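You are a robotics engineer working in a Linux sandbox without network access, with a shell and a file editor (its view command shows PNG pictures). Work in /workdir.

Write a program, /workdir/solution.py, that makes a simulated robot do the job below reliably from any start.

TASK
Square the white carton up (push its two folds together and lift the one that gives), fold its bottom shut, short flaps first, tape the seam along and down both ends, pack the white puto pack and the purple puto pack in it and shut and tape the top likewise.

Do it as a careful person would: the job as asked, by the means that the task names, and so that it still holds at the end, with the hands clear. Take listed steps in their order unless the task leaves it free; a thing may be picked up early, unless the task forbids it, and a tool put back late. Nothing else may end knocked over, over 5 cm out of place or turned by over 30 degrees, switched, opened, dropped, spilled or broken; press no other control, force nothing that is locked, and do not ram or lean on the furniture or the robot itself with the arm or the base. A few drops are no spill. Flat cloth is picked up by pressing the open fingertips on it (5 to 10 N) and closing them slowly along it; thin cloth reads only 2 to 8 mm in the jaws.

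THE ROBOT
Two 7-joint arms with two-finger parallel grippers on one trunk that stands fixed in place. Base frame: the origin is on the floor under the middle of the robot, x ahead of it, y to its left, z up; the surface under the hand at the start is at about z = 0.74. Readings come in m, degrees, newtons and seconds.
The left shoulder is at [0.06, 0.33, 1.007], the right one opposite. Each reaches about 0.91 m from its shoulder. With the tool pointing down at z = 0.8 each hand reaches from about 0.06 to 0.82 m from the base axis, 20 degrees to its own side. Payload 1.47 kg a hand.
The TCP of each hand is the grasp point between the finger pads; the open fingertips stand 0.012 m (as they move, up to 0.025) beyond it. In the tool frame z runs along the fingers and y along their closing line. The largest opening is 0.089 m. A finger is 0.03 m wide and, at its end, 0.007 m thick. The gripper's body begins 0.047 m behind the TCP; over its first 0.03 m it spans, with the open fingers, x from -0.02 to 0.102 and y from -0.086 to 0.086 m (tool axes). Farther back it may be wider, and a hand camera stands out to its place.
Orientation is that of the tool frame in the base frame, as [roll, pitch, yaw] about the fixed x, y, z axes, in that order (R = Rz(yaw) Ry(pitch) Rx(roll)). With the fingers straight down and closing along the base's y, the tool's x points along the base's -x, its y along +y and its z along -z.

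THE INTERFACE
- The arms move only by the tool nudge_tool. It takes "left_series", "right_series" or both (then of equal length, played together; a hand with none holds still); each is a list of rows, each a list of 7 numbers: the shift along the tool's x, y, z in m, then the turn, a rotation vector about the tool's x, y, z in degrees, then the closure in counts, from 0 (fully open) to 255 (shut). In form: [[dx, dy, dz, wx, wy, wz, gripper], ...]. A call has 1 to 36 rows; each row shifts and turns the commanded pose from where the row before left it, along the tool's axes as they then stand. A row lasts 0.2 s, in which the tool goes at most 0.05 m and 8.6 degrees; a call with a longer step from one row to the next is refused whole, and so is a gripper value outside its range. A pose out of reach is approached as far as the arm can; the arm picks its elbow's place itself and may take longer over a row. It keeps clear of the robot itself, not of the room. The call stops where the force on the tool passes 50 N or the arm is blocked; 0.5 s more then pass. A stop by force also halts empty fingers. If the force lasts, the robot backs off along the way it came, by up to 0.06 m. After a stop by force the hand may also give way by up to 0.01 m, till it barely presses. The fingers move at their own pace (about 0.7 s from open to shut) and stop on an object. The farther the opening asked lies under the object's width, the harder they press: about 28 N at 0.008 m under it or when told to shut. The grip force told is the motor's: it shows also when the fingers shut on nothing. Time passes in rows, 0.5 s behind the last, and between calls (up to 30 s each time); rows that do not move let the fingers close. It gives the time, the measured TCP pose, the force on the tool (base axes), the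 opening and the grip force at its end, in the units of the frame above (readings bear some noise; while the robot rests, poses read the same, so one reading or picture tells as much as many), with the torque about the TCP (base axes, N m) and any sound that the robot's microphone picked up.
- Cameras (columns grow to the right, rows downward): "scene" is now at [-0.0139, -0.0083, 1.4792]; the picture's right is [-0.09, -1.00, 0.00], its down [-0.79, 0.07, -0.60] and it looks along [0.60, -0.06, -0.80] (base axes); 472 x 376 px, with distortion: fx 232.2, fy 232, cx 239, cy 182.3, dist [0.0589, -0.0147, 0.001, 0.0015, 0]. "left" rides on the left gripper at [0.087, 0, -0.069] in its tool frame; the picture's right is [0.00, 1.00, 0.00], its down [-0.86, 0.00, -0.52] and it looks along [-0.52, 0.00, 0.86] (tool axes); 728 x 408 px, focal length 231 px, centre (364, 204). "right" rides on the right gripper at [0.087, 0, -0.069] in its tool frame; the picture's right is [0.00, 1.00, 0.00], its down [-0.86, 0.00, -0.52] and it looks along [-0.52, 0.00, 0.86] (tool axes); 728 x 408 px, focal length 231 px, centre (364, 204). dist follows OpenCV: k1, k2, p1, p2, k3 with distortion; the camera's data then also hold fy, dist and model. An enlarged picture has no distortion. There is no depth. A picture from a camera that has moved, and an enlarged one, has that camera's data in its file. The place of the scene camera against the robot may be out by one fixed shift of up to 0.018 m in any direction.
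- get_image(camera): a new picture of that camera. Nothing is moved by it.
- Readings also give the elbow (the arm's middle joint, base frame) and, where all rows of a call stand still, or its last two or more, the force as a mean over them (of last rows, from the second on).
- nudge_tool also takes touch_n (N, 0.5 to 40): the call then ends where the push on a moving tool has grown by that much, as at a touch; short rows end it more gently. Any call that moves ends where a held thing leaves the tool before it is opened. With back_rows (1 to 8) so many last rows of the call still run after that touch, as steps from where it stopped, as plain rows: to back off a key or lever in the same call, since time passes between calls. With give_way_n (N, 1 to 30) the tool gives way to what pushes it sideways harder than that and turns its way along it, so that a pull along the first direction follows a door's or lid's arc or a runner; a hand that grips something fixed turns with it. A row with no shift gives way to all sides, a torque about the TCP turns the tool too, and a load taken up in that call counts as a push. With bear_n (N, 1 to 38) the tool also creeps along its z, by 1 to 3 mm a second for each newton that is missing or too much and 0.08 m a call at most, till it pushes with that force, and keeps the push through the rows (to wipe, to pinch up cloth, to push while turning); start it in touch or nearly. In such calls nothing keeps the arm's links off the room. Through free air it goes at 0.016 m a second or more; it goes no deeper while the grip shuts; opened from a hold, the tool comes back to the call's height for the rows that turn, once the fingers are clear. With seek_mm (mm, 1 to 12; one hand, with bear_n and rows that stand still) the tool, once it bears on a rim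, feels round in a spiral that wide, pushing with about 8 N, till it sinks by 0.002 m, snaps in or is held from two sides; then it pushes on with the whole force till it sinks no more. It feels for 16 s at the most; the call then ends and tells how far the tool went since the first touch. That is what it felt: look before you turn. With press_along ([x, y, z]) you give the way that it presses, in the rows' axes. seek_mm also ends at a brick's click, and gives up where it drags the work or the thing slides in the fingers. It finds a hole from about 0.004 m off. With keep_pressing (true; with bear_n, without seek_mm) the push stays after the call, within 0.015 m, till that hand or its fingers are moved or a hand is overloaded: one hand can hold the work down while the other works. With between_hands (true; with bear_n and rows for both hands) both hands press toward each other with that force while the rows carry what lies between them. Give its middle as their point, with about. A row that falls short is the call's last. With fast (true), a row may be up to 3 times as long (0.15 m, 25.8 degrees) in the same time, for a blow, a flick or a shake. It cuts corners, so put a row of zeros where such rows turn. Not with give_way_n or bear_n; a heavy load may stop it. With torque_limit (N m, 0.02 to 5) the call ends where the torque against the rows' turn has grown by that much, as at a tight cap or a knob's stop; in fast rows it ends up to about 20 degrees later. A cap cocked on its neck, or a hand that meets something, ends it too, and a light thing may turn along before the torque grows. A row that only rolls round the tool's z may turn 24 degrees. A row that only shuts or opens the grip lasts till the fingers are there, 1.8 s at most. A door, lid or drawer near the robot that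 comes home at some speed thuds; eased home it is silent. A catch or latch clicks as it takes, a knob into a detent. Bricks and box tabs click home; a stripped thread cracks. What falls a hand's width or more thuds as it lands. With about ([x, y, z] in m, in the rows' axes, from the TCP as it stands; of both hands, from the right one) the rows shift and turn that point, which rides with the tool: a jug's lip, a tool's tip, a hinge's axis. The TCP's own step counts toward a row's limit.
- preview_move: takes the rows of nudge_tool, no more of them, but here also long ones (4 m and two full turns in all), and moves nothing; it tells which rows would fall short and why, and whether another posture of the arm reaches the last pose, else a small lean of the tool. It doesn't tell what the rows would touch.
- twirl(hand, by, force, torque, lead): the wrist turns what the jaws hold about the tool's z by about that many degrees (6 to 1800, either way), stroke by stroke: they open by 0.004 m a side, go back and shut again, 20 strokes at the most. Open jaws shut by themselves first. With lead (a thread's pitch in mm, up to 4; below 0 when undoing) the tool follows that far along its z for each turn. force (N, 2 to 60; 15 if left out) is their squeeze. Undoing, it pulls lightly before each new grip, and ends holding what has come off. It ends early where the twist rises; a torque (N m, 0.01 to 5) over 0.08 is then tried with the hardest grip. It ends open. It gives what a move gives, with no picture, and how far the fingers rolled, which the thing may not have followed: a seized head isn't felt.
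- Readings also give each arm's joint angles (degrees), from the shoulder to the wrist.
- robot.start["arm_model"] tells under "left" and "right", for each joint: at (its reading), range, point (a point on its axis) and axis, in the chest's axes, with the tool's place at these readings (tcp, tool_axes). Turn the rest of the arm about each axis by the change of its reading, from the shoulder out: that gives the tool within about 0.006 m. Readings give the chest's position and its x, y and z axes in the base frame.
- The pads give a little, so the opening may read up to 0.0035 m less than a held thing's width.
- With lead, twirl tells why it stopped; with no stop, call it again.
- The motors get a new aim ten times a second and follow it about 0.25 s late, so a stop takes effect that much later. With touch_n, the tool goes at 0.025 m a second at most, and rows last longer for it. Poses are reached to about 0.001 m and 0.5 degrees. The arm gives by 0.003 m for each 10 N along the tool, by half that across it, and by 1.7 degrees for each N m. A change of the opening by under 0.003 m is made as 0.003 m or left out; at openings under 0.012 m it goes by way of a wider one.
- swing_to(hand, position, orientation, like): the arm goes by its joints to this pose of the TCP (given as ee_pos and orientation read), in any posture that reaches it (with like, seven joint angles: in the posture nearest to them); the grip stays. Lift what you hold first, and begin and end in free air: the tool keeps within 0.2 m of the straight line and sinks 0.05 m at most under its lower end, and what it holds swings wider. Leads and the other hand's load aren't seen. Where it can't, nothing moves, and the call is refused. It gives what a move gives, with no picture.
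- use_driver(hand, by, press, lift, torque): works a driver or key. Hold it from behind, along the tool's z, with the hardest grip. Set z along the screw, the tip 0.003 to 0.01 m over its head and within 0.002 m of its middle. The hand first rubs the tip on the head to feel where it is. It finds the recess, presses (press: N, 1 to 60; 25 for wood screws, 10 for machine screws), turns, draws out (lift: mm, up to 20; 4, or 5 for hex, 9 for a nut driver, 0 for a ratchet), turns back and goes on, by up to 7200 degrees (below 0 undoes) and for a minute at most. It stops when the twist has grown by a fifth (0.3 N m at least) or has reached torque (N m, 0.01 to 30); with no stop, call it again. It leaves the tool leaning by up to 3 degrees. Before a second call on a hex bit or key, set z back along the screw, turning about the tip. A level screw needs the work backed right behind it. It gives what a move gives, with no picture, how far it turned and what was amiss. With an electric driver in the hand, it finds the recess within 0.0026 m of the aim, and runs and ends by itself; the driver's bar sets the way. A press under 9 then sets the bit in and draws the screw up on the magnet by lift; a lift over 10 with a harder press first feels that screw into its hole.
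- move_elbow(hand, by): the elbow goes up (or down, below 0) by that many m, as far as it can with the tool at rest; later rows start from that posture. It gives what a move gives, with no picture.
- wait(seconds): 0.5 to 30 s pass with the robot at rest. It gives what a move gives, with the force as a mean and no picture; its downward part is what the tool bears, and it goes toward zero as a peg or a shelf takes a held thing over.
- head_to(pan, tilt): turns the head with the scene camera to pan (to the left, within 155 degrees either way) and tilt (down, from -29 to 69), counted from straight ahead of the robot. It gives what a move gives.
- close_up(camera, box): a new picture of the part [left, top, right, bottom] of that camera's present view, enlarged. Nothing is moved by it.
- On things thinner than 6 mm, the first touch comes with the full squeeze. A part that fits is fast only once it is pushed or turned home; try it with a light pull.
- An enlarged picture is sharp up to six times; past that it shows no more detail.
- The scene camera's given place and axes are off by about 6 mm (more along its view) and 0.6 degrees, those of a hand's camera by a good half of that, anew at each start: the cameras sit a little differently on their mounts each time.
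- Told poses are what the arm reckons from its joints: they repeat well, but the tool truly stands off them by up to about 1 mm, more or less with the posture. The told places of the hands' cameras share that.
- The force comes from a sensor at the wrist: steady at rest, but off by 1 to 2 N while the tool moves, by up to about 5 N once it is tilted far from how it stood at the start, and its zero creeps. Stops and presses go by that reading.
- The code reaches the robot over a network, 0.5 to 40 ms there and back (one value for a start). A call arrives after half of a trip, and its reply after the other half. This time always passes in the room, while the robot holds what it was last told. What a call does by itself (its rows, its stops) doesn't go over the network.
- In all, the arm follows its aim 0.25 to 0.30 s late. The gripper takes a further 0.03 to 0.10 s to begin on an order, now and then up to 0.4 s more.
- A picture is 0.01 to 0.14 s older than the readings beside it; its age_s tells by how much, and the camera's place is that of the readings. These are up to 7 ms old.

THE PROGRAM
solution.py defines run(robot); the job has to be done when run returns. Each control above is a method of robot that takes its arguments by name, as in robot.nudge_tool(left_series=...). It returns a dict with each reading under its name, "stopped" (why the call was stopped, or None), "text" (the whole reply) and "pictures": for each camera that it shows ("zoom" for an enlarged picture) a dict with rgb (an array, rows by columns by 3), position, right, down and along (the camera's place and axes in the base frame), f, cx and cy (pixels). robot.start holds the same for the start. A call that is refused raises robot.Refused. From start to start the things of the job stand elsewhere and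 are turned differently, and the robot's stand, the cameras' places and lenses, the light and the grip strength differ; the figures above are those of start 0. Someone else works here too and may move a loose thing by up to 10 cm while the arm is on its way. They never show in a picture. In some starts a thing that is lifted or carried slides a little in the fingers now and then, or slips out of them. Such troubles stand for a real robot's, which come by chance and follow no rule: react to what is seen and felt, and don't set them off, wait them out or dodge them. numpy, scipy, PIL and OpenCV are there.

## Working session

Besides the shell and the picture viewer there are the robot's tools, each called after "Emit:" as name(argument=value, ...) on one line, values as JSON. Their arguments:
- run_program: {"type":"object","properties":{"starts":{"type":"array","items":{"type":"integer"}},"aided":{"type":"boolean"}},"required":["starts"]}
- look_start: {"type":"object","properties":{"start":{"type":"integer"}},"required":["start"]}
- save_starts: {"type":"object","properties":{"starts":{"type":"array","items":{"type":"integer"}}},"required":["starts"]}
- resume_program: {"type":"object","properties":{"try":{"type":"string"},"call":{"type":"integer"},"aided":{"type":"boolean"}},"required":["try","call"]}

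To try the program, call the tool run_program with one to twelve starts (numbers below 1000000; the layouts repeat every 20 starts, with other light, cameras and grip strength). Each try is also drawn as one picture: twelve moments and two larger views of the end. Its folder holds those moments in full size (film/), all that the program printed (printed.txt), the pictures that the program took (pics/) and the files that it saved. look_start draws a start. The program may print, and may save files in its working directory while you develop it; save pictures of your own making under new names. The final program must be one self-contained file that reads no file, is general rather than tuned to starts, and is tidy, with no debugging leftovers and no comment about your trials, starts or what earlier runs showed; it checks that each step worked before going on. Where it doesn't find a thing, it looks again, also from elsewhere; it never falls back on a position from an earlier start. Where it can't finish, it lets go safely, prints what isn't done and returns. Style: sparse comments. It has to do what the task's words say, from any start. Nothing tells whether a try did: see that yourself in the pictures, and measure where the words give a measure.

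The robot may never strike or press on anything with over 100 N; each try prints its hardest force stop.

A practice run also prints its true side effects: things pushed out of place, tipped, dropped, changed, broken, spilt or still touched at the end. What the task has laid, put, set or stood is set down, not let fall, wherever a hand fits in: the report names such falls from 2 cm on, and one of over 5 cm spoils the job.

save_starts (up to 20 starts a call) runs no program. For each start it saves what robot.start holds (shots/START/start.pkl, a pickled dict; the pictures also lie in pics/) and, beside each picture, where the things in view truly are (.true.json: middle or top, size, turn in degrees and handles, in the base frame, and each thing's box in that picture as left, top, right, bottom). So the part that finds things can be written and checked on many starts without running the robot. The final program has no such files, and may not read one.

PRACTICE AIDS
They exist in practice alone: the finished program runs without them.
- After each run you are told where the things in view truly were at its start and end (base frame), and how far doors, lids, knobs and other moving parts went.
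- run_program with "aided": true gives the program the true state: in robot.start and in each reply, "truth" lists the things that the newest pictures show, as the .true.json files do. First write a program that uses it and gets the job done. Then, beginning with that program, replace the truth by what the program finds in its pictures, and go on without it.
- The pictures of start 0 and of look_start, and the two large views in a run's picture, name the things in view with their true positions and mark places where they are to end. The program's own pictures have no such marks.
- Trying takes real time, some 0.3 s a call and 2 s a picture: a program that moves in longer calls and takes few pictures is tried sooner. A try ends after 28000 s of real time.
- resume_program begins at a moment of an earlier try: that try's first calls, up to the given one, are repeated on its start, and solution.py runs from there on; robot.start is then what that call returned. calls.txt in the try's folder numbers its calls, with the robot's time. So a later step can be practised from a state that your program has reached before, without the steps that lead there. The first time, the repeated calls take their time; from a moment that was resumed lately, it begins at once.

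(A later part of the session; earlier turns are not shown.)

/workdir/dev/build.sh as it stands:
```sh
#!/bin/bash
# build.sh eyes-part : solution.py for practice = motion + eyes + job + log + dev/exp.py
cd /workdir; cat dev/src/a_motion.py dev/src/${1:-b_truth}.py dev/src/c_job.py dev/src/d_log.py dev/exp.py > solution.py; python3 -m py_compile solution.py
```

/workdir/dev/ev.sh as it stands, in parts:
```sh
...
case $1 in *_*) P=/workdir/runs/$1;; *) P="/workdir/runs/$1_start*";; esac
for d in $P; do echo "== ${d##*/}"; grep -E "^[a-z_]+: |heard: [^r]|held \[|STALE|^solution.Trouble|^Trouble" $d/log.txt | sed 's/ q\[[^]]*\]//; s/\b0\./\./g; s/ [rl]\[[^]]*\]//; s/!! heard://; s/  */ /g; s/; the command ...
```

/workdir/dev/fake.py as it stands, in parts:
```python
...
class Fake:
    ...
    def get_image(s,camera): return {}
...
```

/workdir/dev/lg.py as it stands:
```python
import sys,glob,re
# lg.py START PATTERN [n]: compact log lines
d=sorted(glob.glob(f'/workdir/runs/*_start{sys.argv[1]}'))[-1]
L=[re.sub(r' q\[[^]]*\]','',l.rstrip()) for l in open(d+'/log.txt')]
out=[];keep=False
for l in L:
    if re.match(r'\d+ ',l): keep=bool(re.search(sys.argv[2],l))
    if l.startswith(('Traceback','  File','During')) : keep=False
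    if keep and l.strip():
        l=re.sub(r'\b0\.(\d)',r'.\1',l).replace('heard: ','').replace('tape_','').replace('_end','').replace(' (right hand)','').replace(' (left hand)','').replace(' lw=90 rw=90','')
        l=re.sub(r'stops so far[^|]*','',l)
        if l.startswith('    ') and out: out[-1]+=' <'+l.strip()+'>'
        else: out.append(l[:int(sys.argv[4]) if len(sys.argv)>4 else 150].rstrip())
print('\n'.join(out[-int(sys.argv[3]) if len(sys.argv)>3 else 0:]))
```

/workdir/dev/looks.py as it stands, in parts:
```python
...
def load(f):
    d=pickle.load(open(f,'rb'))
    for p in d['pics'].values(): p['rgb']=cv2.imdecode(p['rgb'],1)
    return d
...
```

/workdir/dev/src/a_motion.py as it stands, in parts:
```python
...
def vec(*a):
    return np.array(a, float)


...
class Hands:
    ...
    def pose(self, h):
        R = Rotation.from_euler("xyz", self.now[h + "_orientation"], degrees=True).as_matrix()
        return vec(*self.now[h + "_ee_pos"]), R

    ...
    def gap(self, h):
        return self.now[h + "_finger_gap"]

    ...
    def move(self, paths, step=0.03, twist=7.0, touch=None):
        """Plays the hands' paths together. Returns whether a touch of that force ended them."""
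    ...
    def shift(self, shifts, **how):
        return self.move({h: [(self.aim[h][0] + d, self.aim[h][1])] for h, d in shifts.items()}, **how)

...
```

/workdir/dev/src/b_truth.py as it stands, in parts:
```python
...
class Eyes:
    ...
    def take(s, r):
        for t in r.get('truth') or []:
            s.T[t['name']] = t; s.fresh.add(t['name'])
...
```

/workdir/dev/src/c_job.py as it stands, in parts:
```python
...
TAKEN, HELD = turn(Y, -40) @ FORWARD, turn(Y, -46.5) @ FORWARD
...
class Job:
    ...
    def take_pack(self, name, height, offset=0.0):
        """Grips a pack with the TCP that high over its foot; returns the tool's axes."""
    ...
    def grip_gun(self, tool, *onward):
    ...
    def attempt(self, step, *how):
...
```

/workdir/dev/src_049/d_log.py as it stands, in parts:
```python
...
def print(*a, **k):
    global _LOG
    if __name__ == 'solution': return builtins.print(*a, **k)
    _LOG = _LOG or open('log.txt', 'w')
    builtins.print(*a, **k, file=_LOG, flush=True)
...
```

```bash
cd /workdir && python3 dev/lg.py 25 'take_gun|grip_gun|tape_|roll|put_gun' 200 130 | head -90
```

```text
16 grip_gun:642 r[.425 -.644 .939] F[.2 -.1 .1] <red tape gun [.472, -.606, .769] 22.0 0>
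17 grip_gun:646 r[.424 -.644 .825] F[-.2 -.7 .3]
20 grip_gun:647 r[.424 -.644 .77 ] F[.1 -.4 .3]
21 grip_gun:649 r[.424 -.643 .77 ] F[-.4 .3 1.2]
272 grip_gun:642 SW r[.433 -.628 .939] F[.4 .9 1.4]
274 grip_gun:642 r[.433 -.628 .94 ] F[.3 .8 1.4] <red tape gun [.491, -.606, .769] 5.0 0>
275 grip_gun:646 r[.434 -.628 .824] F[.2 -.1 .1]
278 grip_gun:647 r[.434 -.628 .77 ] F[.1 -.2 .1]
279 grip_gun:649 r[.434 -.628 .77 ] F[0 .3 .2]
284 take_gun:673 r[.41 -.31 1.17] F[.1 0 -3.9] <held [0.    .001 .035] .0 6>
289 first:717 l[.409 -.127 .998] F[.2 .1 .1]
290 first:718 l[.41 -.128 .943] F[-.1 .1 7.8] e[0 -2 5]
291 first:719 l[.41 -.128 .941] F[0 .5 8.1] e[0 -2 6]
292 first:719 l[.41 -.128 .938] F[-.5 .6 9.5] e[0 -1 7]
293 first:719 l[.41 -.128 .938] F[-.7 1.4 11.4] e[1 -2 9]
294 first:719 l[.41 -.128 .938] F[-.6 2 13.5] e[1 -2 10]
298 first:722 SW r[.41 -.349 1.175] F[-.4 -.2 -4.4] <held [.001 0.    .036] 158.0 84>
299 first:724 r[.409 -.344 1.064] F[.4 -.1 -4 ]
301 roll:705 r[.409 -.317 1.065] F[-.2 -4.7 .5]
302 roll:705 r[.41 -.316 1.065] F[-.4 -5.6 .5]
303 roll:705 r[.41 -.315 1.085] F[-.2 -5.4 -.4]
304 roll:705 r[.41 -.315 1.107] F[-.2 -5.5 -.5]
307 roll:705 r[.409 -.306 1.125] F[-.1 -6.2 4.7] e[-1 -2 2]
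308 roll:705 r[.409 -.306 1.125] F[-.3 -6.8 6.7] e[-1 -2 3]
309 roll:705 r[.41 -.284 1.128] F[1.9 -9.9 11.2] e[-0 -4 6]
310 roll:705 r[.41 -.282 1.131] F[.6 -5.4 11.5] e[-0 -2 6]
311 roll:705 r[.409 -.28 1.127] F[.2 0 4.2]
311 roll:705 r[.409 -.28 1.127] F[.3 .1 5.7]
312 roll:705 r[.409 -.28 1.127] F[-.3 -.4 7.6] e[-1 0 2]
314 roll:705 r[.409 -.255 1.127] F[-.4 -.8 7.1] e[-1 0 3]
316 first:734 l[.409 -.096 .998] F[.1 0 .1]
316 first:734 l[.409 -.096 .998] F[.1 0 .1]
319 second:745 l[.436 .18 1.1 ] F[-.1 .1 .1]
326 second:746 SW l[.487 .18 1.1 ] F[.6 .9 -.1]
328 roll:705 r[.409 -.185 1.133] F[-.2 -1 5.1] e[-1 0 4]
328 roll:705 r[.41 -.185 1.132] F[-.6 -.9 6.7] e[0 0 4]
330 roll:705 r[.409 -.115 1.129] F[.1 -1.5 7.6] e[-1 0 4]
332 roll:705 r[.409 -.05 1.118] F[.3 -1.3 7.6] e[-1 0 4]
334 roll:705 r[.41 .013 1.103] F[0 -.4 7.3] e[-0 0 4]
336 roll:705 r[.41 .072 1.081] F[-.1 -1.4 5.8] e[-0 0 5]
339 second:749 l[.466 -.109 .951] F[.7 .7 .2]
340 second:751 l[.466 -.108 .948] F[.1 0 -.2]
341 second:751 l[.467 -.108 .945] F[.1 0 2.4]
342 second:751 l[.466 -.108 .943] F[-.5 .1 5.6] e[-0 -0 3]
343 second:751 l[.466 -.108 .941] F[-.2 0 8.6] e[-0 0 6]
344 second:751 l[.466 -.108 .941] F[-.7 -.2 13.5] e[-0 0 9]
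345 roll:705 r[.408 .089 1.079] F[.1 1.3 2.6] e[-2 2 3]
346 roll:705 r[.409 .089 1.078] F[.1 3.4 6.5] e[-1 2 7]
348 second:753 r[.41 .104 1.083] F[.4 -.5 .6] e[-0 1 5]
349 second:756 r[.41 .105 1.068] F[.5 -.5 .7] e[0 1 5]
351 roll:705 r[.41 .093 1.073] F[.5 2.8 1.2] e[-0 2 6]
351 roll:705 r[.41 .089 1.073] F[.5 3 1.8] e[-0 2 6]
352 roll:705 r[.409 .087 1.075] F[.5 5.6 2.9] e[-1 4 7]
353 second:759 r[.41 .097 1.068] F[.5 -.5 .7] e[-0 0 4]
354 second:756 r[.41 .097 1.061] F[.7 -.6 .9] e[-0 1 5]
356 roll:705 r[.409 .088 1.067] F[.2 6.1 2.2] e[-1 5 7]
357 second:759 r[.411 .097 1.061] F[.6 -.6 .6] e[1 1 5]
358 second:756 r[.41 .097 1.052] F[.5 -.7 .7] e[0 1 5]
359 roll:705 r[.409 .089 1.057] F[1 6 1.8] e[-1 5 7]
360 roll:705 r[.408 .088 1.042] F[.4 6.6 3 ] e[-2 5 8]
361 roll:705 r[.408 .088 1.027] F[.4 6.4 2.7] e[-2 5 7]
362 second:763 r[.408 .065 1.043] F[1.3 7.7 2.3] e[-2 5 7]
364 second:763 r[.409 .055 1.05 ] F[1.2 7.1 1.4] e[-1 5 7]
364 second:763 r[.409 .044 1.056] F[.7 6 2.1] e[-1 5 7]
365 second:763 r[.409 .033 1.061] F[.6 5.1 2.5] e[-1 4 7]
368 second:766 r[.41 .073 1.048] F[.4 -.5 .5] e[0 0 5]
371 second:768 l[.486 .179 1.101] F[.3 -.3 -.5]
375 second:769 r[.41 -.354 1.173] F[-.2 1.3 1.3]
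376 put_gun:679 SW r[.41 -.355 1.177] F[0 .3 4.2] !! thud stopped: the held thing left the tool
tape: stopped: the held thing left the tool; the commanded pose is now the measured one
```

View /workdir/runs/059_start25/film.png

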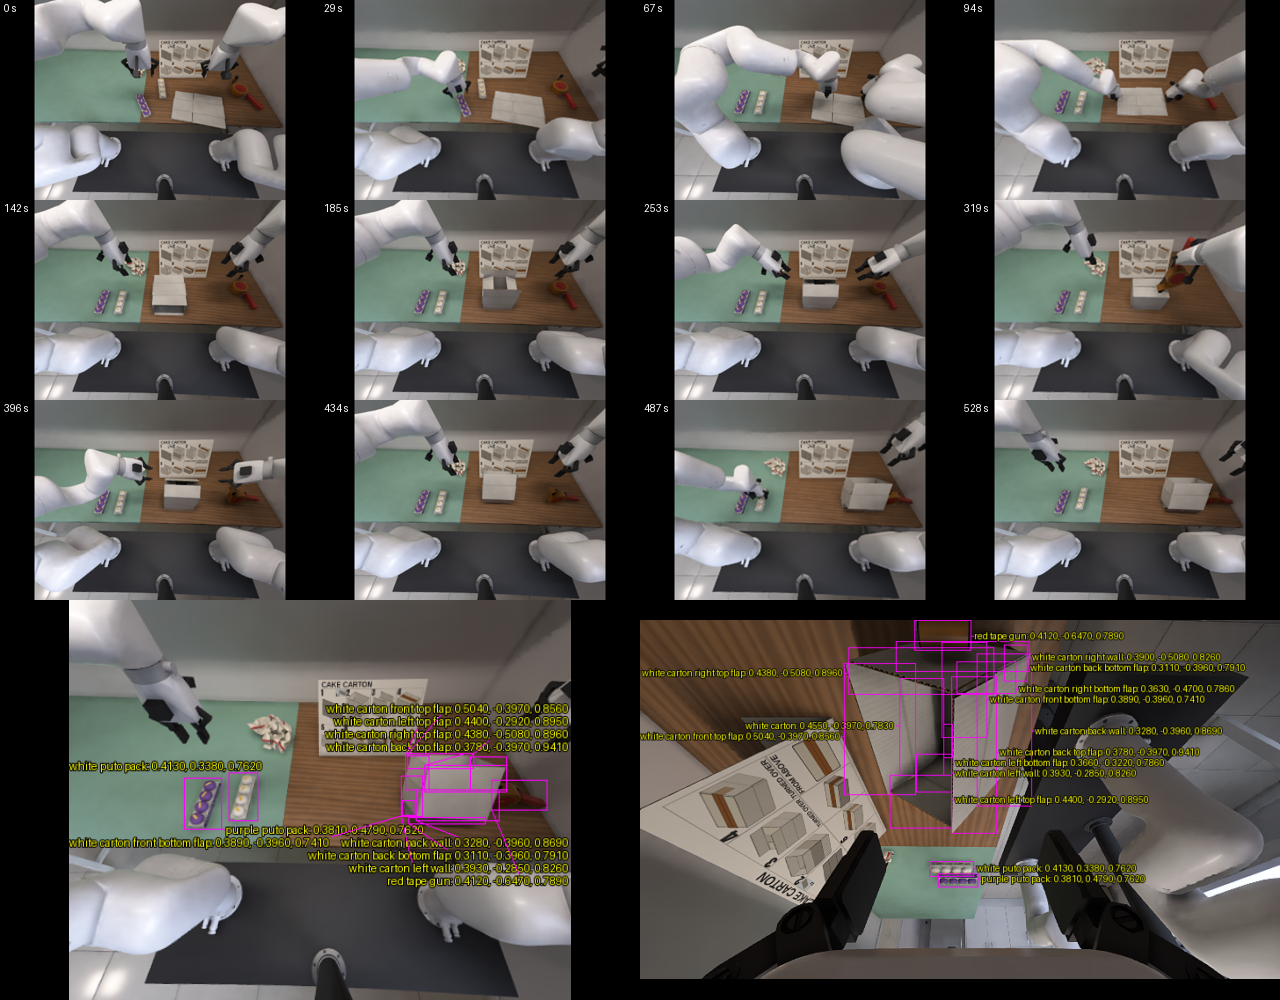

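```bash
cd /workdir && for s in 27 30 33 35 39; do echo "=== $s"; grep -n -B5 -A6 "held thing left the tool" runs/059_start$s/log.txt | grep -v "^[0-9]*-     T" | head -14 | sed 's/\b0\./\./g; s/; the commanded pose.*//; s/^[0-9]*[-:]//' | cut -c1-190; done; grep -h -i -E "slip|slid|trouble" runs/059_start*/printed.txt | head; ls runs/059_start35 | head -30
```

```text
=== 27
352 tape_second_end:766 r[.498 .074 1.047] F[-.4 .1 -.1] e[-2 2 7]  
355 tape_second_end:768 l[.577 .179 1.1 ] F[0 -.3 .5]  
359 tape_second_end:769 r[.5 -.354 1.171] F[0 .4 -.4]  
363 put_gun:679 SW r[.5 -.31 1.169] F[-.2 .3 -.2] q[-19 -40 18 138 20 36 -12]  
     held [.004 .001 .027] .0 3
365 put_gun:681 r[.503 -.47 1.094] F[.2 .1 3.8] !! heard: thud row 7 (right hand): the held thing left the tool 
tape: stopped in row 7 (right hand): the held thing left the tool
366 back_off:791 l[.592 .201 1.115] F[-.3 -.2 .3]  
367 back_off:792 l[.591 .231 1.115] F[.1 .5 .3]  
368 back_off:791 r[.483 -.471 1.116] F[.3 0 3.6]  
369 back_off:792 r[.483 -.501 1.117] F[.2 0 3.8]  
373 look:378 SW l[.499 .1 1.081] F[-.4 .1 .4] q[ 3 -2 18 103 15 74 108]  
377 look:378 l[.499 .1 1.081] F[-.4 .5 .5] q[ 3 -2 18 103 15 74 108] r[.499 -.42 1.08 ] F[.2 .5 3.8] q[-32 -3 13 101 15 86 69]  
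=== 30
255 grip_gun:642 r[.49 -.501 .939] F[1.4 1.3 .3] q[-7 -15 -16 149 57 17 -79]  
      red tape gun [.547, -.479, .769] 5.0 0 
257 grip_gun:646 r[.491 -.501 .825] F[-.2 -.3 -.2]  
259 grip_gun:647 r[.491 -.501 .77 ] F[-.2 0 -.1]  
260 grip_gun:649 r[.491 -.501 .77 ] F[-.3 .3 .6]  
263 take_gun:673 r[.492 -.482 1.08 ] F[0 -.4 -.3] row 11 (right hand): the held thing left the tool 
tape: stopped in row 11 (right hand): the held thing left the tool
264 back_off:791 l[.502 .107 1.109] F[.3 0 0 ]  
265 back_off:792 l[.501 .137 1.109] F[0 0 .2]  
266 back_off:791 r[.472 -.484 1.103] F[-.1 -.2 -.3]  
267 back_off:792 r[.472 -.514 1.103] F[.1 .1 -.1]  
270 look:378 l[.501 .099 1.081] F[0 .3 .6] q[-14 -2 35 102 15 75 108] r[.501 -.42 1.081] F[-1.3 -1.3 -.4] q[-37 -2 17 101 15 86 69]  
=== 33
350 tape_second_end:766 r[.411 .074 1.049] F[.3 -.7 .6] e[-1 2 7]  
353 tape_second_end:768 l[.488 .179 1.101] F[-.1 -.5 -.2]  
358 tape_second_end:769 r[.411 -.355 1.173] F[.3 -.1 .2]  
361 put_gun:679 SW r[.41 -.31 1.169] F[0 -.3 .3] q[-29 -63 20 146 34 52 -23]  
     held [.001 .001 .033] .0 2
365 put_gun:681 r[.442 -.492 .859] F[.3 -.6 4.7] row 16 (right hand): the held thing left the tool 
tape: stopped in row 16 (right hand): the held thing left the tool
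366 back_off:791 l[.503 .201 1.115] F[0 .1 -.1]  
367 back_off:792 l[.503 .231 1.116] F[0 -.1 .1]  
368 back_off:791 r[.421 -.494 .879] F[.2 -.4 4.4]  
370 back_off:792 r[.42 -.523 1.079] F[.1 -.4 4 ]  
374 look:378 SW l[.411 .1 1.08 ] F[.9 1 .6] q[19 -18 6 119 16 73 111]  
378 look:378 l[.411 .1 1.08 ] F[.7 .9 .8] q[19 -18 6 119 16 73 111] r[.411 -.419 1.08 ] F[1 -.6 3.7] q[-59 -21 29 116 23 91 56]  
=== 35
260 grip_gun:642 r[.503 -.536 .939] F[2.2 1 -.7] q[-4 -9 -23 143 57 20 -83]  
      red tape gun [.56, -.513, .769] 5.0 0 
261 grip_gun:646 r[.504 -.535 .825] F[-.2 .1 0 ]  
264 grip_gun:647 r[.504 -.535 .77 ] F[0 .1 .1]  
265 grip_gun:649 r[.504 -.535 .77 ] F[-.2 .3 .5]  
269 take_gun:673 r[.501 -.385 1.138] F[.3 .2 0 ] !! heard: thud row 17 (right hand): the held thing left the tool 
tape: stopped in row 17 (right hand): the held thing left the tool
270 back_off:791 l[.5 .108 1.109] F[-.5 .8 0 ]  
271 back_off:792 l[.499 .138 1.109] F[0 0 0]  
272 back_off:791 r[.48 -.385 1.159] F[.2 -.1 -.1]  
272 back_off:792 r[.48 -.415 1.159] F[.2 .1 0 ]  
276 look:378 l[.501 .1 1.08 ] F[.3 0 .6] q[-12 -2 33 102 15 74 107] r[.502 -.42 1.08 ] F[-1.9 -.5 .6] q[-38 -2 18 101 15 86 69]  
=== 39
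279 tape_first_end:719 l[.475 -.128 .939] F[-1.2 .2 10.2] e[1 -1 7]  
279 tape_first_end:719 l[.475 -.128 .939] F[-.7 .6 12.5] e[2 -1 9]  
283 tape_first_end:722 SW r[.474 -.349 1.175] F[-.6 -.1 -4.6] q[ 40 -51 -30 136 -39 50 -153]  
     held [ .002 -.001  .031] 68.0 91
284 tape_first_end:724 r[.473 -.344 1.064] F[-.4 -.1 -4.4]  
287 roll:705 r[.474 -.317 1.065] F[-.4 0 4.1] !! heard: thud row 7 (right hand): the held thing left the tool 
tape: stopped in row 7 (right hand): the held thing left the tool
288 back_off:791 l[.475 -.122 .968] F[0 -1.1 1.2] e[1 -2 9]  
290 back_off:792 l[.474 -.092 1.088] F[-.1 -.6 -.5]  
291 back_off:791 r[.453 -.317 1.087] F[-.4 -.4 4.3]  
291 back_off:792 r[.453 -.347 1.087] F[.1 .1 4 ]  
296 look:378 SW r[.474 -.42 1.08 ] F[0 -.2 4.1] q[-6 -7 -13 106 13 86 70]  
298 look:378 l[.473 .1 1.079] F[-.2 -.2 -.2] q[-5 -8 26 109 19 73 106] r[.474 -.42 1.08 ] F[-.2 -.3 3.8] q[-6 -7 -13 106 13 86 69]  
FAILED Trouble('stopped in row 4 (left hand): the held thing left the tool; the commanded pose is now the measured one') ['attempt:801', 'pack:445', 'go:208', 'w:856', 'move:195']
FAILED Trouble('stopped in row 3 (right hand): the arm was blocked; the commanded pose is now the measured one') ['attempt:804', 'back_off:791', 'shift:211', 'w:856', 'move:195']
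FAILED Trouble('stopped in row 3 (right hand): the arm was blocked; the commanded pose is now the measured one') ['attempt:804', 'back_off:792', 'shift:211', 'w:856', 'move:195']
FAILED Trouble("out of the left arm's reach") ['attempt:801', 'pack:446', 'approach:383', 'travel:258', 'posture:251']
FAILED Trouble('a finger came down on the tape gun') ['shut:813', 'attempt:801', 'tape:774', 'take_gun:671', 'grip_gun:648']
FAILED Trouble('the white pack caught on its way in') ['run:845', 'run:880', 'whole:826', 'attempt:801', 'pack:450']
FAILED Trouble("out of the right arm's reach") ['tape:774', 'take_gun:671', 'grip_gun:642', 'travel:258', 'posture:251']
calls.txt
film
film.png
log.txt
look001.pkl
look002.pkl
look003.pkl
look004.pkl
look005.pkl
look006.pkl
look007.pkl
look008.pkl
look009.pkl
look010.pkl
look011.pkl
look012.pkl
look013.pkl
look014.pkl
look015.pkl
look016.pkl
look017.pkl
look018.pkl
look019.pkl
look020.pkl
look021.pkl
look022.pkl
look023.pkl
look024.pkl
look025.pkl
look026.pkl
```

```bash
cd /workdir && cp dev/exp.py dev/exp_whole.py && cat > dev/exp.py <<'E'


@guarded
def run(robot):
    J = Job(robot); H = J.hands
    J.attempt(J.survey); J.attempt(J.slide_gun, J.stand)
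    def rel(h, name):
        J.eyes.take(robot.get_image(camera=h)); t = J.eyes.T[name]; p, R = H.pose(h)
        return ((R.T @ (vec(*t['centre']) - p)) * 1000).round().astype(int).tolist(), t.get('tilt')
    out = []
    for k in range(14):
        try:
            if not H.load['left']: J.take_pack('purple', 0.031); Lp = H.aim['left']
            if not H.load['right']: J.grip_gun(TAKEN); Rp = H.aim['right']
            for z in (0.25, 0.04):
                H.move({'left': [(Lp[0] + z * Z, Lp[1])], 'right': [(Rp[0] + z * Z, Rp[1])]})
            out.append(f"{H.now['time']:.0f} G{rel('right', 'red tape gun')} {H.gap('right'):.4f} {H.now['right_grip_force']:.0f}N P{rel('left', 'purple puto pack')[0]}")
        except Trouble as e:
            out.append(f"{H.now['time']:.0f} LOST {str(e)[:40]} z={H.pose('right')[0][2]:.2f} gaps {H.gap('left'):.3f} {H.gap('right'):.3f}")
            H.load['left'] = 'purple' if abs(H.gap('left') - .055) < .005 else None
            H.load['right'] = 'gun' if abs(H.gap('right') - .021) < .005 else None
            if not H.load['right']: H.shift({'right': 0.1 * Z})
            if sum('LOST' in o for o in out) > 3: break
    open('out.txt', 'w').write('\n'.join(out))
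E
dev/build.sh
```

```text
(no output)
```

Emit:
run_program(starts=[27,30,35,39,41], aided=true)

```text
start 27: the program ran to its end; ended at 106 s after 81 calls; force stops 0; side effects: tape gun is still touched; purple pack is still touched; picture: runs/060_start27/film.png
truly, at the start (base frame, m): white puto pack middle [0.481, 0.16, 0.762], turned 176.0 degrees; white carton inside top [0.494, -0.036, 0.818], turned -103.0 degrees; purple puto pack middle [0.483, 0.319, 0.762], turned -67.0 degrees; white carton back bottom flap middle [0.417, -0.172, 0.75], turned to 0.0 degrees (shut 90.0, open 0.0); white carton back wall middle [0.503, -0.192, 0.75], turned to 178.0 degrees (shut 90.0, open 0.0); white carton front bottom flap middle [0.452, -0.026, 0.741], turned to 0.0 degrees (shut 90.0, open 0.0); white carton left bottom flap middle [0.463, 0.008, 0.748], turned to 0.0 degrees (shut 90.0, open 0.0); white carton left wall middle [0.545, -0.012, 0.748], turned to 2.0 degrees (shut 90.0, open 0.0); white carton back top flap middle [0.588, -0.212, 0.75], turned to 0.0 degrees (shut 90.0, open 0.0); white carton front top flap middle [0.623, -0.066, 0.741], turned to 0.0 degrees (shut 90.0, open 0.0); white carton left top flap middle [0.627, -0.031, 0.748], turned to 0.0 degrees (shut 90.0, open 0.0); red tape gun middle [0.578, -0.459, 0.769], turned 16.0 degrees
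truly, at the end (base frame, m): white puto pack middle [0.481, 0.16, 0.762], turned 176.0 degrees; white carton inside top [0.494, -0.036, 0.818], turned -103.0 degrees; purple puto pack middle [0.483, 0.319, 0.802], turned -67.0 degrees; red tape gun middle [0.562, -0.5, 0.797], turned 5.0 degrees; white carton right top flap middle [0.577, -0.245, 0.744], turned to -0.0 degrees (shut 90.0, open 0.0); white carton right wall middle [0.494, -0.226, 0.744], turned to 2.0 degrees (shut 90.0, open 0.0); white carton left bottom flap middle [0.463, 0.008, 0.748], turned to 0.0 degrees (shut 90.0, open 0.0); white carton back top flap middle [0.588, -0.212, 0.75], turned to 0.0 degrees (shut 90.0, open 0.0); white carton right bottom flap middle [0.412, -0.206, 0.744], turned to -0.0 degrees (shut 90.0, open 0.0); white carton back wall middle [0.503, -0.192, 0.75], turned to 178.0 degrees (shut 90.0, open 0.0); white carton left wall middle [0.545, -0.012, 0.748], turned to 2.0 degrees (shut 90.0, open 0.0); white carton front bottom flap middle [0.452, -0.026, 0.741], turned to 0.0 degrees (shut 90.0, open 0.0); white carton back bottom flap middle [0.417, -0.172, 0.75], turned to 0.0 degrees (shut 90.0, open 0.0); white carton left top flap middle [0.627, -0.031, 0.748], turned to 0.0 degrees (shut 90.0, open 0.0); steamer cloth middle [0.872, 0.415, 0.767], its own corners [[0.795, 0.468, 0.743], [0.761, 0.363, 0.742], [0.906, 0.343, 0.74], [0.9, 0.553, 0.787]], 25% lying open; carton leaflet middle [0.835, 0.035, 0.873], turned -92.0 degrees
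truly, parts that move: white carton back bottom flap turns from 90 (shut) to 0 (open) degrees: 0 at the start, 0 to 0 on the way, 0 at the end; white carton back wall turns from 90 (shut) to 0 (open) degrees: 178 at the start, 178 to 178 on the way, 178 at the end; white carton front bottom flap turns from 90 (shut) to 0 (open) degrees: 0 at the start, 0 to 0 on the way, 0 at the end; white carton left bottom flap turns from 90 (shut) to 0 (open) degrees: 0 at the start, 0 to 0 on the way, 0 at the end; white carton left wall turns from 90 (shut) to 0 (open) degrees: 2 at the start, 2 to 2 on the way, 2 at the end; white carton back top flap turns from 90 (shut) to 0 (open) degrees: 0 at the start, 0 to 0 on the way, 0 at the end; white carton front top flap turns from 90 (shut) to 0 (open) degrees: 0 at the start, 0 to 0 on the way, 0 at the end; white carton left top flap turns from 90 (shut) to 0 (open) degrees: 0 at the start, 0 to 0 on the way, 0 at the end

start 30: the program ran to its end; ended at 69 s after 49 calls; force stops 0; side effects: purple pack is still touched; picture: runs/060_start30/film.png
truly, at the start (base frame, m): white puto pack middle [0.542, 0.16, 0.762], turned 176.0 degrees; white carton inside top [0.519, -0.02, 0.818], turned -106.0 degrees; purple puto pack middle [0.613, 0.264, 0.762], turned 13.0 degrees; white carton back bottom flap middle [0.436, -0.152, 0.75], turned to 0.0 degrees (shut 90.0, open 0.0); white carton back wall middle [0.52, -0.177, 0.75], turned to 178.0 degrees (shut 90.0, open 0.0); white carton front bottom flap middle [0.478, -0.008, 0.741], turned to 0.0 degrees (shut 90.0, open 0.0); white carton back top flap middle [0.605, -0.201, 0.75], turned to 0.0 degrees (shut 90.0, open 0.0); white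 carton left bottom flap middle [0.491, 0.024, 0.748], turned to 0.0 degrees (shut 90.0, open 0.0); white carton left wall middle [0.572, 0.001, 0.748], turned to 2.0 degrees (shut 90.0, open 0.0); white carton front top flap middle [0.647, -0.057, 0.741], turned to 0.0 degrees (shut 90.0, open 0.0); white carton left top flap middle [0.653, -0.023, 0.748], turned to 0.0 degrees (shut 90.0, open 0.0); red tape gun middle [0.547, -0.409, 0.769], turned -3.0 degrees
truly, at the end (base frame, m): white carton middle [0.562, -0.033, 0.741], turned -106.0 degrees; white puto pack middle [0.542, 0.16, 0.762], turned 176.0 degrees; white carton inside top [0.519, -0.02, 0.818], turned -106.0 degrees; purple puto pack middle [0.677, 0.246, 0.914], turned 12.0 degrees; red tape gun middle [0.527, -0.512, 0.769], turned 25.0 degrees; steamer cloth middle [0.822, 0.415, 0.767], its own corners [[0.744, 0.468, 0.743], [0.711, 0.364, 0.742], [0.856, 0.344, 0.74], [0.85, 0.553, 0.787]], 25% lying open; white carton left wall middle [0.572, 0.001, 0.748], turned to 2.0 degrees (shut 90.0, open 0.0); white carton left top flap middle [0.653, -0.023, 0.748], turned to 0.0 degrees (shut 90.0, open 0.0); carton leaflet middle [0.889, 0.006, 0.873], turned -100.0 degrees; white carton left bottom flap middle [0.491, 0.024, 0.748], turned to 0.0 degrees (shut 90.0, open 0.0); white carton front top flap middle [0.647, -0.057, 0.741], turned to 0.0 degrees (shut 90.0, open 0.0); white carton front bottom flap middle [0.478, -0.008, 0.741], turned to 0.0 degrees (shut 90.0, open 0.0); white carton right top flap middle [0.592, -0.234, 0.744], turned to -0.0 degrees (shut 90.0, open 0.0); white carton right wall middle [0.511, -0.211, 0.744], turned to 2.0 degrees (shut 90.0, open 0.0)
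truly, parts that move: white carton back bottom flap turns from 90 (shut) to 0 (open) degrees: 0 at the start, 0 to 0 on the way, 0 at the end; white carton back wall turns from 90 (shut) to 0 (open) degrees: 178 at the start, 178 to 178 on the way, 178 at the end; white carton front bottom flap turns from 90 (shut) to 0 (open) degrees: 0 at the start, 0 to 0 on the way, 0 at the end; white carton back top flap turns from 90 (shut) to 0 (open) degrees: 0 at the start, 0 to 0 on the way, 0 at the end; white carton left bottom flap turns from 90 (shut) to 0 (open) degrees: 0 at the start, 0 to 0 on the way, 0 at the end; white carton left wall turns from 90 (shut) to 0 (open) degrees: 2 at the start, 2 to 2 on the way, 2 at the end; white carton front top flap turns from 90 (shut) to 0 (open) degrees: 0 at the start, 0 to 0 on the way, 0 at the end; white carton left top flap turns from 90 (shut) to 0 (open) degrees: 0 at the start, 0 to 0 on the way, 0 at the end
FAILED Trouble('stopped in row 2 (right hand): the arm was blocked; the commanded pose is now the measured one') ['run:845', 'run:897', 'shift:211', 'w:856', 'move:195']

start 35: the program ran to its end; ended at 109 s after 81 calls; force stops 0; side effects: tape gun is still touched; purple pack is still touched; picture: runs/060_start35/film.png
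truly, at the start (base frame, m): white puto pack middle [0.562, 0.101, 0.762], turned 3.0 degrees; white carton inside top [0.551, -0.07, 0.818], turned -99.0 degrees; purple puto pack middle [0.616, 0.253, 0.762], turned 173.0 degrees; white carton back bottom flap middle [0.485, -0.211, 0.75], turned to 0.0 degrees (shut 90.0, open 0.0); white carton front bottom flap middle [0.508, -0.063, 0.741], turned to 0.0 degrees (shut 90.0, open 0.0); white carton left bottom flap middle [0.517, -0.029, 0.748], turned to 0.0 degrees (shut 90.0, open 0.0); white carton back wall middle [0.571, -0.225, 0.75], turned to 178.0 degrees (shut 90.0, open 0.0); white carton left wall middle [0.6, -0.042, 0.748], turned to 2.0 degrees (shut 90.0, open 0.0)
truly, at the end (base frame, m): white carton middle [0.595, -0.077, 0.741], turned -99.0 degrees; white puto pack middle [0.562, 0.101, 0.762], turned 3.0 degrees; white carton inside top [0.551, -0.07, 0.818], turned -99.0 degrees; purple puto pack middle [0.617, 0.253, 0.803], turned 173.0 degrees; red tape gun middle [0.561, -0.513, 0.796], turned 5.0 degrees; white carton right wall middle [0.566, -0.26, 0.744], turned to 2.0 degrees (shut 90.0, open 0.0); white carton right bottom flap middle [0.482, -0.246, 0.744], turned to -0.0 degrees (shut 90.0, open 0.0); white carton left wall middle [0.6, -0.042, 0.748], turned to 2.0 degrees (shut 90.0, open 0.0); white carton left bottom flap middle [0.517, -0.029, 0.748], turned to 0.0 degrees (shut 90.0, open 0.0); white carton right top flap middle [0.649, -0.273, 0.744], turned to -0.0 degrees (shut 90.0, open 0.0); white carton left top flap middle [0.684, -0.055, 0.748], turned to 0.0 degrees (shut 90.0, open 0.0); white carton back wall middle [0.571, -0.225, 0.75], turned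 to 178.0 degrees (shut 90.0, open 0.0); steamer cloth middle [0.922, 0.365, 0.767], its own corners [[0.844, 0.418, 0.743], [0.811, 0.314, 0.742], [0.956, 0.294, 0.74], [0.95, 0.503, 0.787]], 25% lying open; white carton back bottom flap middle [0.485, -0.211, 0.75], turned to 0.0 degrees (shut 90.0, open 0.0); white carton back top flap middle [0.658, -0.238, 0.75], turned to 0.0 degrees (shut 90.0, open 0.0); white carton front bottom flap middle [0.508, -0.063, 0.741], turned to 0.0 degrees (shut 90.0, open 0.0)
truly, parts that move: white carton back bottom flap turns from 90 (shut) to 0 (open) degrees: 0 at the start, 0 to 0 on the way, 0 at the end; white carton front bottom flap turns from 90 (shut) to 0 (open) degrees: 0 at the start, 0 to 0 on the way, 0 at the end; white carton left bottom flap turns from 90 (shut) to 0 (open) degrees: 0 at the start, 0 to 0 on the way, 0 at the end; white carton back wall turns from 90 (shut) to 0 (open) degrees: 178 at the start, 178 to 178 on the way, 178 at the end; white carton left wall turns from 90 (shut) to 0 (open) degrees: 2 at the start, 2 to 2 on the way, 2 at the end; white carton back top flap turns from 90 (shut) to 0 (open) degrees: 0 at the start, 0 to 0 on the way, 0 at the end; white carton right bottom flap turns from 90 (shut) to 0 (open) degrees: -0 at the start, -0 to -0 on the way, -0 at the end; white carton right wall turns from 90 (shut) to 0 (open) degrees: 2 at the start, 2 to 2 on the way, 2 at the end

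start 39: the program ran to its end; ended at 104 s after 79 calls; force stops 1, the hardest at 50 N; side effects: purple pack is still touched; picture: runs/060_start39/film.png
truly, at the start (base frame, m): white puto pack middle [0.598, 0.133, 0.762], turned 2.0 degrees; white carton inside top [0.488, -0.086, 0.818], turned -118.0 degrees; purple puto pack middle [0.534, 0.26, 0.762], turned 164.0 degrees; white carton back bottom flap middle [0.38, -0.198, 0.75], turned to 0.0 degrees (shut 90.0, open 0.0); white carton back wall middle [0.458, -0.239, 0.75], turned to 178.0 degrees (shut 90.0, open 0.0); white carton front bottom flap middle [0.45, -0.066, 0.741], turned to 0.0 degrees (shut 90.0, open 0.0); white carton back top flap middle [0.536, -0.28, 0.75], turned to 0.0 degrees (shut 90.0, open 0.0); white carton left bottom flap middle [0.469, -0.036, 0.748], turned to 0.0 degrees (shut 90.0, open 0.0); white carton left wall middle [0.544, -0.075, 0.748], turned to 2.0 degrees (shut 90.0, open 0.0); white carton front top flap middle [0.606, -0.147, 0.741], turned to 0.0 degrees (shut 90.0, open 0.0); white carton left top flap middle [0.619, -0.115, 0.748], turned to 0.0 degrees (shut 90.0, open 0.0); red tape gun middle [0.529, -0.493, 0.769], turned 16.0 degrees
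truly, at the end (base frame, m): white puto pack middle [0.598, 0.133, 0.762], turned 2.0 degrees; white carton inside top [0.488, -0.086, 0.818], turned -118.0 degrees; purple puto pack middle [0.534, 0.259, 0.799], turned 164.0 degrees; red tape gun middle [0.535, -0.516, 0.769], turned 27.0 degrees; white carton right top flap middle [0.517, -0.31, 0.744], turned to -0.0 degrees (shut 90.0, open 0.0); white carton back top flap middle [0.536, -0.28, 0.75], turned to 0.0 degrees (shut 90.0, open 0.0); white carton right wall middle [0.442, -0.271, 0.744], turned to 2.0 degrees (shut 90.0, open 0.0); white carton back wall middle [0.458, -0.239, 0.75], turned to 178.0 degrees (shut 90.0, open 0.0); white carton left bottom flap middle [0.469, -0.036, 0.748], turned to 0.0 degrees (shut 90.0, open 0.0); white carton back bottom flap middle [0.38, -0.198, 0.75], turned to 0.0 degrees (shut 90.0, open 0.0); white carton left wall middle [0.544, -0.075, 0.748], turned to 2.0 degrees (shut 90.0, open 0.0); white carton front bottom flap middle [0.45, -0.066, 0.741], turned to 0.0 degrees (shut 90.0, open 0.0); steamer cloth middle [0.872, 0.365, 0.767], its own corners [[0.794, 0.418, 0.743], [0.761, 0.314, 0.742], [0.906, 0.294, 0.74], [0.9, 0.503, 0.787]], 25% lying open; white carton left top flap middle [0.619, -0.115, 0.748], turned to 0.0 degrees (shut 90.0, open 0.0); white carton front top flap middle [0.606, -0.147, 0.741], turned to 0.0 degrees (shut 90.0, open 0.0)
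truly, parts that move: white carton back bottom flap turns from 90 (shut) to 0 (open) degrees: 0 at the start, 0 to 0 on the way, 0 at the end; white carton back wall turns from 90 (shut) to 0 (open) degrees: 178 at the start, 178 to 178 on the way, 178 at the end; white carton front bottom flap turns from 90 (shut) to 0 (open) degrees: 0 at the start, 0 to 0 on the way, 0 at the end; white carton back top flap turns from 90 (shut) to 0 (open) degrees: 0 at the start, 0 to 0 on the way, 0 at the end; white carton left bottom flap turns from 90 (shut) to 0 (open) degrees: 0 at the start, 0 to 0 on the way, 0 at the end; white carton left wall turns from 90 (shut) to 0 (open) degrees: 2 at the start, 2 to 2 on the way, 2 at the end; white carton front top flap turns from 90 (shut) to 0 (open) degrees: 0 at the start, 0 to 0 on the way, 0 at the end; white carton left top flap turns from 90 (shut) to 0 (open) degrees: 0 at the start, 0 to 0 on the way, 0 at the end

start 41: the program ran to its end; ended at 106 s after 81 calls; force stops 0; side effects: tape gun is still touched; purple pack is still touched; picture: runs/060_start41/film.png
truly, at the start (base frame, m): white carton middle [0.459, -0.1, 0.741], turned -73.0 degrees; white puto pack middle [0.425, 0.087, 0.762], turned 13.0 degrees; white carton inside top [0.416, -0.113, 0.818], turned -73.0 degrees; purple puto pack middle [0.54, 0.217, 0.762], turned -20.0 degrees; white carton back bottom flap middle [0.418, -0.269, 0.75], turned to 0.0 degrees (shut 90.0, open 0.0); white carton back wall middle [0.503, -0.243, 0.75], turned to 178.0 degrees (shut 90.0, open 0.0); white carton front bottom flap middle [0.375, -0.125, 0.741], turned to 0.0 degrees (shut 90.0, open 0.0); white carton left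 bottom flap middle [0.368, -0.091, 0.748], turned to 0.0 degrees (shut 90.0, open 0.0); white carton left wall middle [0.449, -0.066, 0.748], turned to 2.0 degrees (shut 90.0, open 0.0); white carton back top flap middle [0.587, -0.218, 0.75], turned to 0.0 degrees (shut 90.0, open 0.0); white carton front top flap middle [0.543, -0.074, 0.741], turned to 0.0 degrees (shut 90.0, open 0.0); white carton left top flap middle [0.53, -0.042, 0.748], turned to 0.0 degrees (shut 90.0, open 0.0); steamer cloth middle [0.822, 0.315, 0.767], its own corners [[0.744, 0.368, 0.743], [0.711, 0.264, 0.742], [0.856, 0.244, 0.74], [0.85, 0.453, 0.787]], 25% lying open
truly, at the end (base frame, m): white carton middle [0.459, -0.1, 0.741], turned -73.0 degrees; white puto pack middle [0.425, 0.087, 0.762], turned 13.0 degrees; white carton inside top [0.416, -0.113, 0.818], turned -73.0 degrees; purple puto pack middle [0.54, 0.217, 0.799], turned -20.0 degrees; red tape gun middle [0.561, -0.511, 0.803], turned 5.0 degrees; white carton right bottom flap middle [0.432, -0.301, 0.744], turned to -0.0 degrees (shut 90.0, open 0.0); white carton right wall middle [0.513, -0.277, 0.744], turned to 2.0 degrees (shut 90.0, open 0.0); white carton left top flap middle [0.53, -0.042, 0.748], turned to 0.0 degrees (shut 90.0, open 0.0); white carton back bottom flap middle [0.418, -0.269, 0.75], turned to 0.0 degrees (shut 90.0, open 0.0); white carton back wall middle [0.503, -0.243, 0.75], turned to 178.0 degrees (shut 90.0, open 0.0); white carton front top flap middle [0.543, -0.074, 0.741], turned to 0.0 degrees (shut 90.0, open 0.0); steamer cloth middle [0.822, 0.315, 0.767], its own corners [[0.744, 0.368, 0.743], [0.711, 0.264, 0.742], [0.856, 0.244, 0.74], [0.85, 0.453, 0.787]],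 25% lying open; white carton right top flap middle [0.594, -0.252, 0.744], turned to -0.0 degrees (shut 90.0, open 0.0); white carton left wall middle [0.449, -0.066, 0.748], turned to 2.0 degrees (shut 90.0, open 0.0); white carton back top flap middle [0.587, -0.218, 0.75], turned to 0.0 degrees (shut 90.0, open 0.0); white carton left bottom flap middle [0.368, -0.091, 0.748], turned to 0.0 degrees (shut 90.0, open 0.0)
truly, parts that move: white carton back bottom flap turns from 90 (shut) to 0 (open) degrees: 0 at the start, 0 to 0 on the way, 0 at the end; white carton back wall turns from 90 (shut) to 0 (open) degrees: 178 at the start, 178 to 178 on the way, 178 at the end; white carton front bottom flap turns from 90 (shut) to 0 (open) degrees: 0 at the start, 0 to 0 on the way, 0 at the end; white carton left bottom flap turns from 90 (shut) to 0 (open) degrees: 0 at the start, 0 to 0 on the way, 0 at the end; white carton left wall turns from 90 (shut) to 0 (open) degrees: 2 at the start, 2 to 2 on the way, 2 at the end; white carton back top flap turns from 90 (shut) to 0 (open) degrees: 0 at the start, 0 to 0 on the way, 0 at the end; white carton front top flap turns from 90 (shut) to 0 (open) degrees: 0 at the start, 0 to 0 on the way, 0 at the end; white carton left top flap turns from 90 (shut) to 0 (open) degrees: 0 at the start, 0 to 0 on the way, 0 at the end
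```

```bash
cd /workdir && for d in runs/060_*; do echo "== $d"; cat $d/out.txt | sed 's/, / /g; s/[()]//g' | tr '\n' ';'; echo; done
```

```text
== runs/060_start27
49 G[42 -17 43] 7 0.0221 28N P[1 0 8];55 G[41 -17 43] 7 0.0221 28N P[1 0 8];59 G[42 -17 43] 7 0.0221 28N P[0 0 9];63 G[41 -18 43] 7 0.0221 27N P[1 0 8];67 G[41 -17 43] 7 0.0221 28N P[1 -1 8];71 G[42 -17 43] 7 0.0221 28N P[1 0 9];75 G[41 -18 43] 7 0.0221 28N P[1 0 8];79 G[42 -17 43] 7 0.0221 28N P[1 0 8];85 G[38 -17 48] 11 0.0221 28N P[1 0 9];89 G[37 -17 49] 11 0.0221 28N P[1 -1 8];93 G[37 -17 48] 11 0.0221 28N P[1 0 8];98 G[37 -17 48] 11 0.0221 28N P[1 -1 9];102 G[37 -17 48] 11 0.0221 28N P[1 -1 9];106 G[37 -17 49] 11 0.0221 28N P[1 0 9]
== runs/060_start30

== runs/060_start35
48 G[41 -17 43] 8 0.0221 28N P[1 0 8];52 G[42 -17 43] 8 0.0221 29N P[0 0 9];56 G[41 -18 43] 8 0.0221 28N P[0 0 9];61 G[41 -17 43] 8 0.0221 28N P[1 0 9];66 G[42 -17 43] 8 0.0221 28N P[0 0 8];70 G[42 -17 43] 7 0.0221 28N P[1 0 9];76 G[41 -17 43] 8 0.0221 28N P[0 0 8];81 G[42 -18 43] 8 0.0221 28N P[1 0 9];85 G[41 -17 43] 8 0.0221 27N P[0 0 8];90 G[39 -18 46] 10 0.0221 28N P[0 0 9];94 G[38 -17 47] 10 0.0221 28N P[0 0 8];99 G[38 -17 47] 10 0.0221 28N P[0 0 8];104 G[35 -17 51] 11 0.0221 28N P[1 0 9];109 G[36 -16 49] 10 0.0221 28N P[1 0 9]
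== runs/060_start39
48 G[42 -18 43] 7 0.0218 22N P[0 0 8];53 G[42 -18 43] 7 0.0218 22N P[0 0 8];57 G[42 -18 43] 7 0.0218 22N P[0 0 9];62 G[43 -18 42] 7 0.0218 22N P[0 0 9];66 G[43 -18 43] 7 0.0218 22N P[0 0 12];70 G[43 -18 43] 7 0.0218 22N P[0 0 12];74 G[43 -18 42] 7 0.0218 22N P[1 0 11];78 G[43 -18 43] 7 0.0218 22N P[0 0 12];83 G[43 -18 43] 7 0.0218 22N P[0 0 12];87 G[43 -18 43] 7 0.0218 22N P[0 1 12];91 G[44 -18 43] 7 0.0218 22N P[0 0 12];96 LOST stopped in row 7 right hand: the force z=0.82 gaps 0.055 0.022;100 G[22 1 71] 0 0.0000 17N P[0 0 12];104 G[22 1 71] 0 0.0000 18N P[0 1 12]
== runs/060_start41
48 G[41 -17 43] 8 0.0221 28N P[0 0 9];52 G[42 -17 43] 7 0.0221 28N P[0 0 9];56 G[41 -18 43] 7 0.0221 28N P[0 0 9];62 G[41 -17 43] 7 0.0221 28N P[0 0 8];66 G[41 -18 43] 7 0.0221 27N P[0 0 8];70 G[41 -18 44] 7 0.0221 28N P[-1 0 8];74 G[41 -17 43] 7 0.0221 28N P[0 1 9];80 G[41 -18 42] 8 0.0221 28N P[0 1 8];84 G[41 -17 43] 8 0.0221 28N P[0 0 9];88 G[41 -17 44] 8 0.0221 28N P[0 0 8];92 G[41 -17 44] 8 0.0221 28N P[-1 0 13];97 G[41 -18 43] 8 0.0221 28N P[0 0 12];102 G[41 -18 44] 8 0.0221 28N P[0 0 12];106 G[41 -17 44] 8 0.0221 28N P[0 0 12]cat: runs/060_start30/out.txt: No such file or directory
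```

```bash
cd /workdir && tail -32 runs/060_start30/log.txt | grep -v "^ *File\|^    [a-zA-Z^]" | sed 's/\b0\./\./g' | cut -c1-200 | head -24; echo; grep -B3 -A3 "the force" runs/060_start39/log.txt | sed 's/\b0\./\./g' | cut -c1-260; for r in runs/059_start*; do python3 - $r <<'E'
import sys,pickle,glob
r=sys.argv[1]; o=[]
for f in sorted(glob.glob(r+'/look*.pkl')):
    d=pickle.load(open(f,'rb'))
    if d['label']=='held': o.append(f"{d['now']['right_grip_force']:.0f}")
print(r[-2:],' '.join(o),end=' | ')
E
done
```

```text
                            ~~~~~~~~~~^^^^^^^
    ~~~~~~~~~~~~^^^^^^^^^^^^^^^^^^^^^^^^^^^^^^^^^^^^^^^^^^^^^^^^^^^^^^^^^^^^^^^^^^^^^^^^^^^^^^
    ~~~~~~~~~^^^^^^^^^^^^^^^^^^^^^^^^^^^^^^^^
<run_path>.Trouble: stopped in row 3 (right hand): the arm was blocked; the commanded pose is now the measured one

During handling of the above exception, another exception occurred:

Traceback (most recent call last):
<run_path>.Trouble: stopped in row 2 (right hand): the arm was blocked; the commanded pose is now the measured one


89 l[.534 .26 1.02 ] F[.2 -.5 -2.1] r[.472 -.521 1.02 ] F[.1 -.2 -4.2]  
91 l[.534 .26 .811] F[-.1 -.3 -1.8] r[.473 -.521 .81 ] F[-.1 .4 -3.6]  
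93 l[.533 .26 1.02 ] F[.5 -.2 -2.6] r[.473 -.521 1.02 ] F[.1 .2 -3.8]  
96 l[.533 .26 .812] F[.6 -.4 -2 ] r[.478 -.525 .818] F[0 .1 .2] !! stops so far: 1, the hardest at 50 N row 7 (right hand): the force on the tool passed its limit at 50 N (the readings are from  
98 l[.535 .26 1.021] F[.4 -.2 -2.6] r[.472 -.521 1.019] F[-.1 .3 .3] !! stops so far: 1, the hardest at 50 N  
100 l[.534 .26 .811] F[.4 -.1 -1.8] r[.472 -.521 .809] F[-.4 0 .2] !! stops so far: 1, the hardest at 50 N  
102 l[.535 .26 1.021] F[-.1 -.4 -2.1] r[.472 -.521 1.019] F[-.3 .2 .1] !! stops so far: 1, the hardest at 50 N  
21 28 28 28 28 28 28 | 24 28 28 28 29 28 28 | 25 28 28 | 27 28 28 27 | 28 28 28 28 28 28 28 | 30  | 33 28 28 28 | 35  | 36 23 24 24 24 24 24 | 37 28 28 28 27 28 28 | 38 28 28 27 | 39 22 22 | 
```

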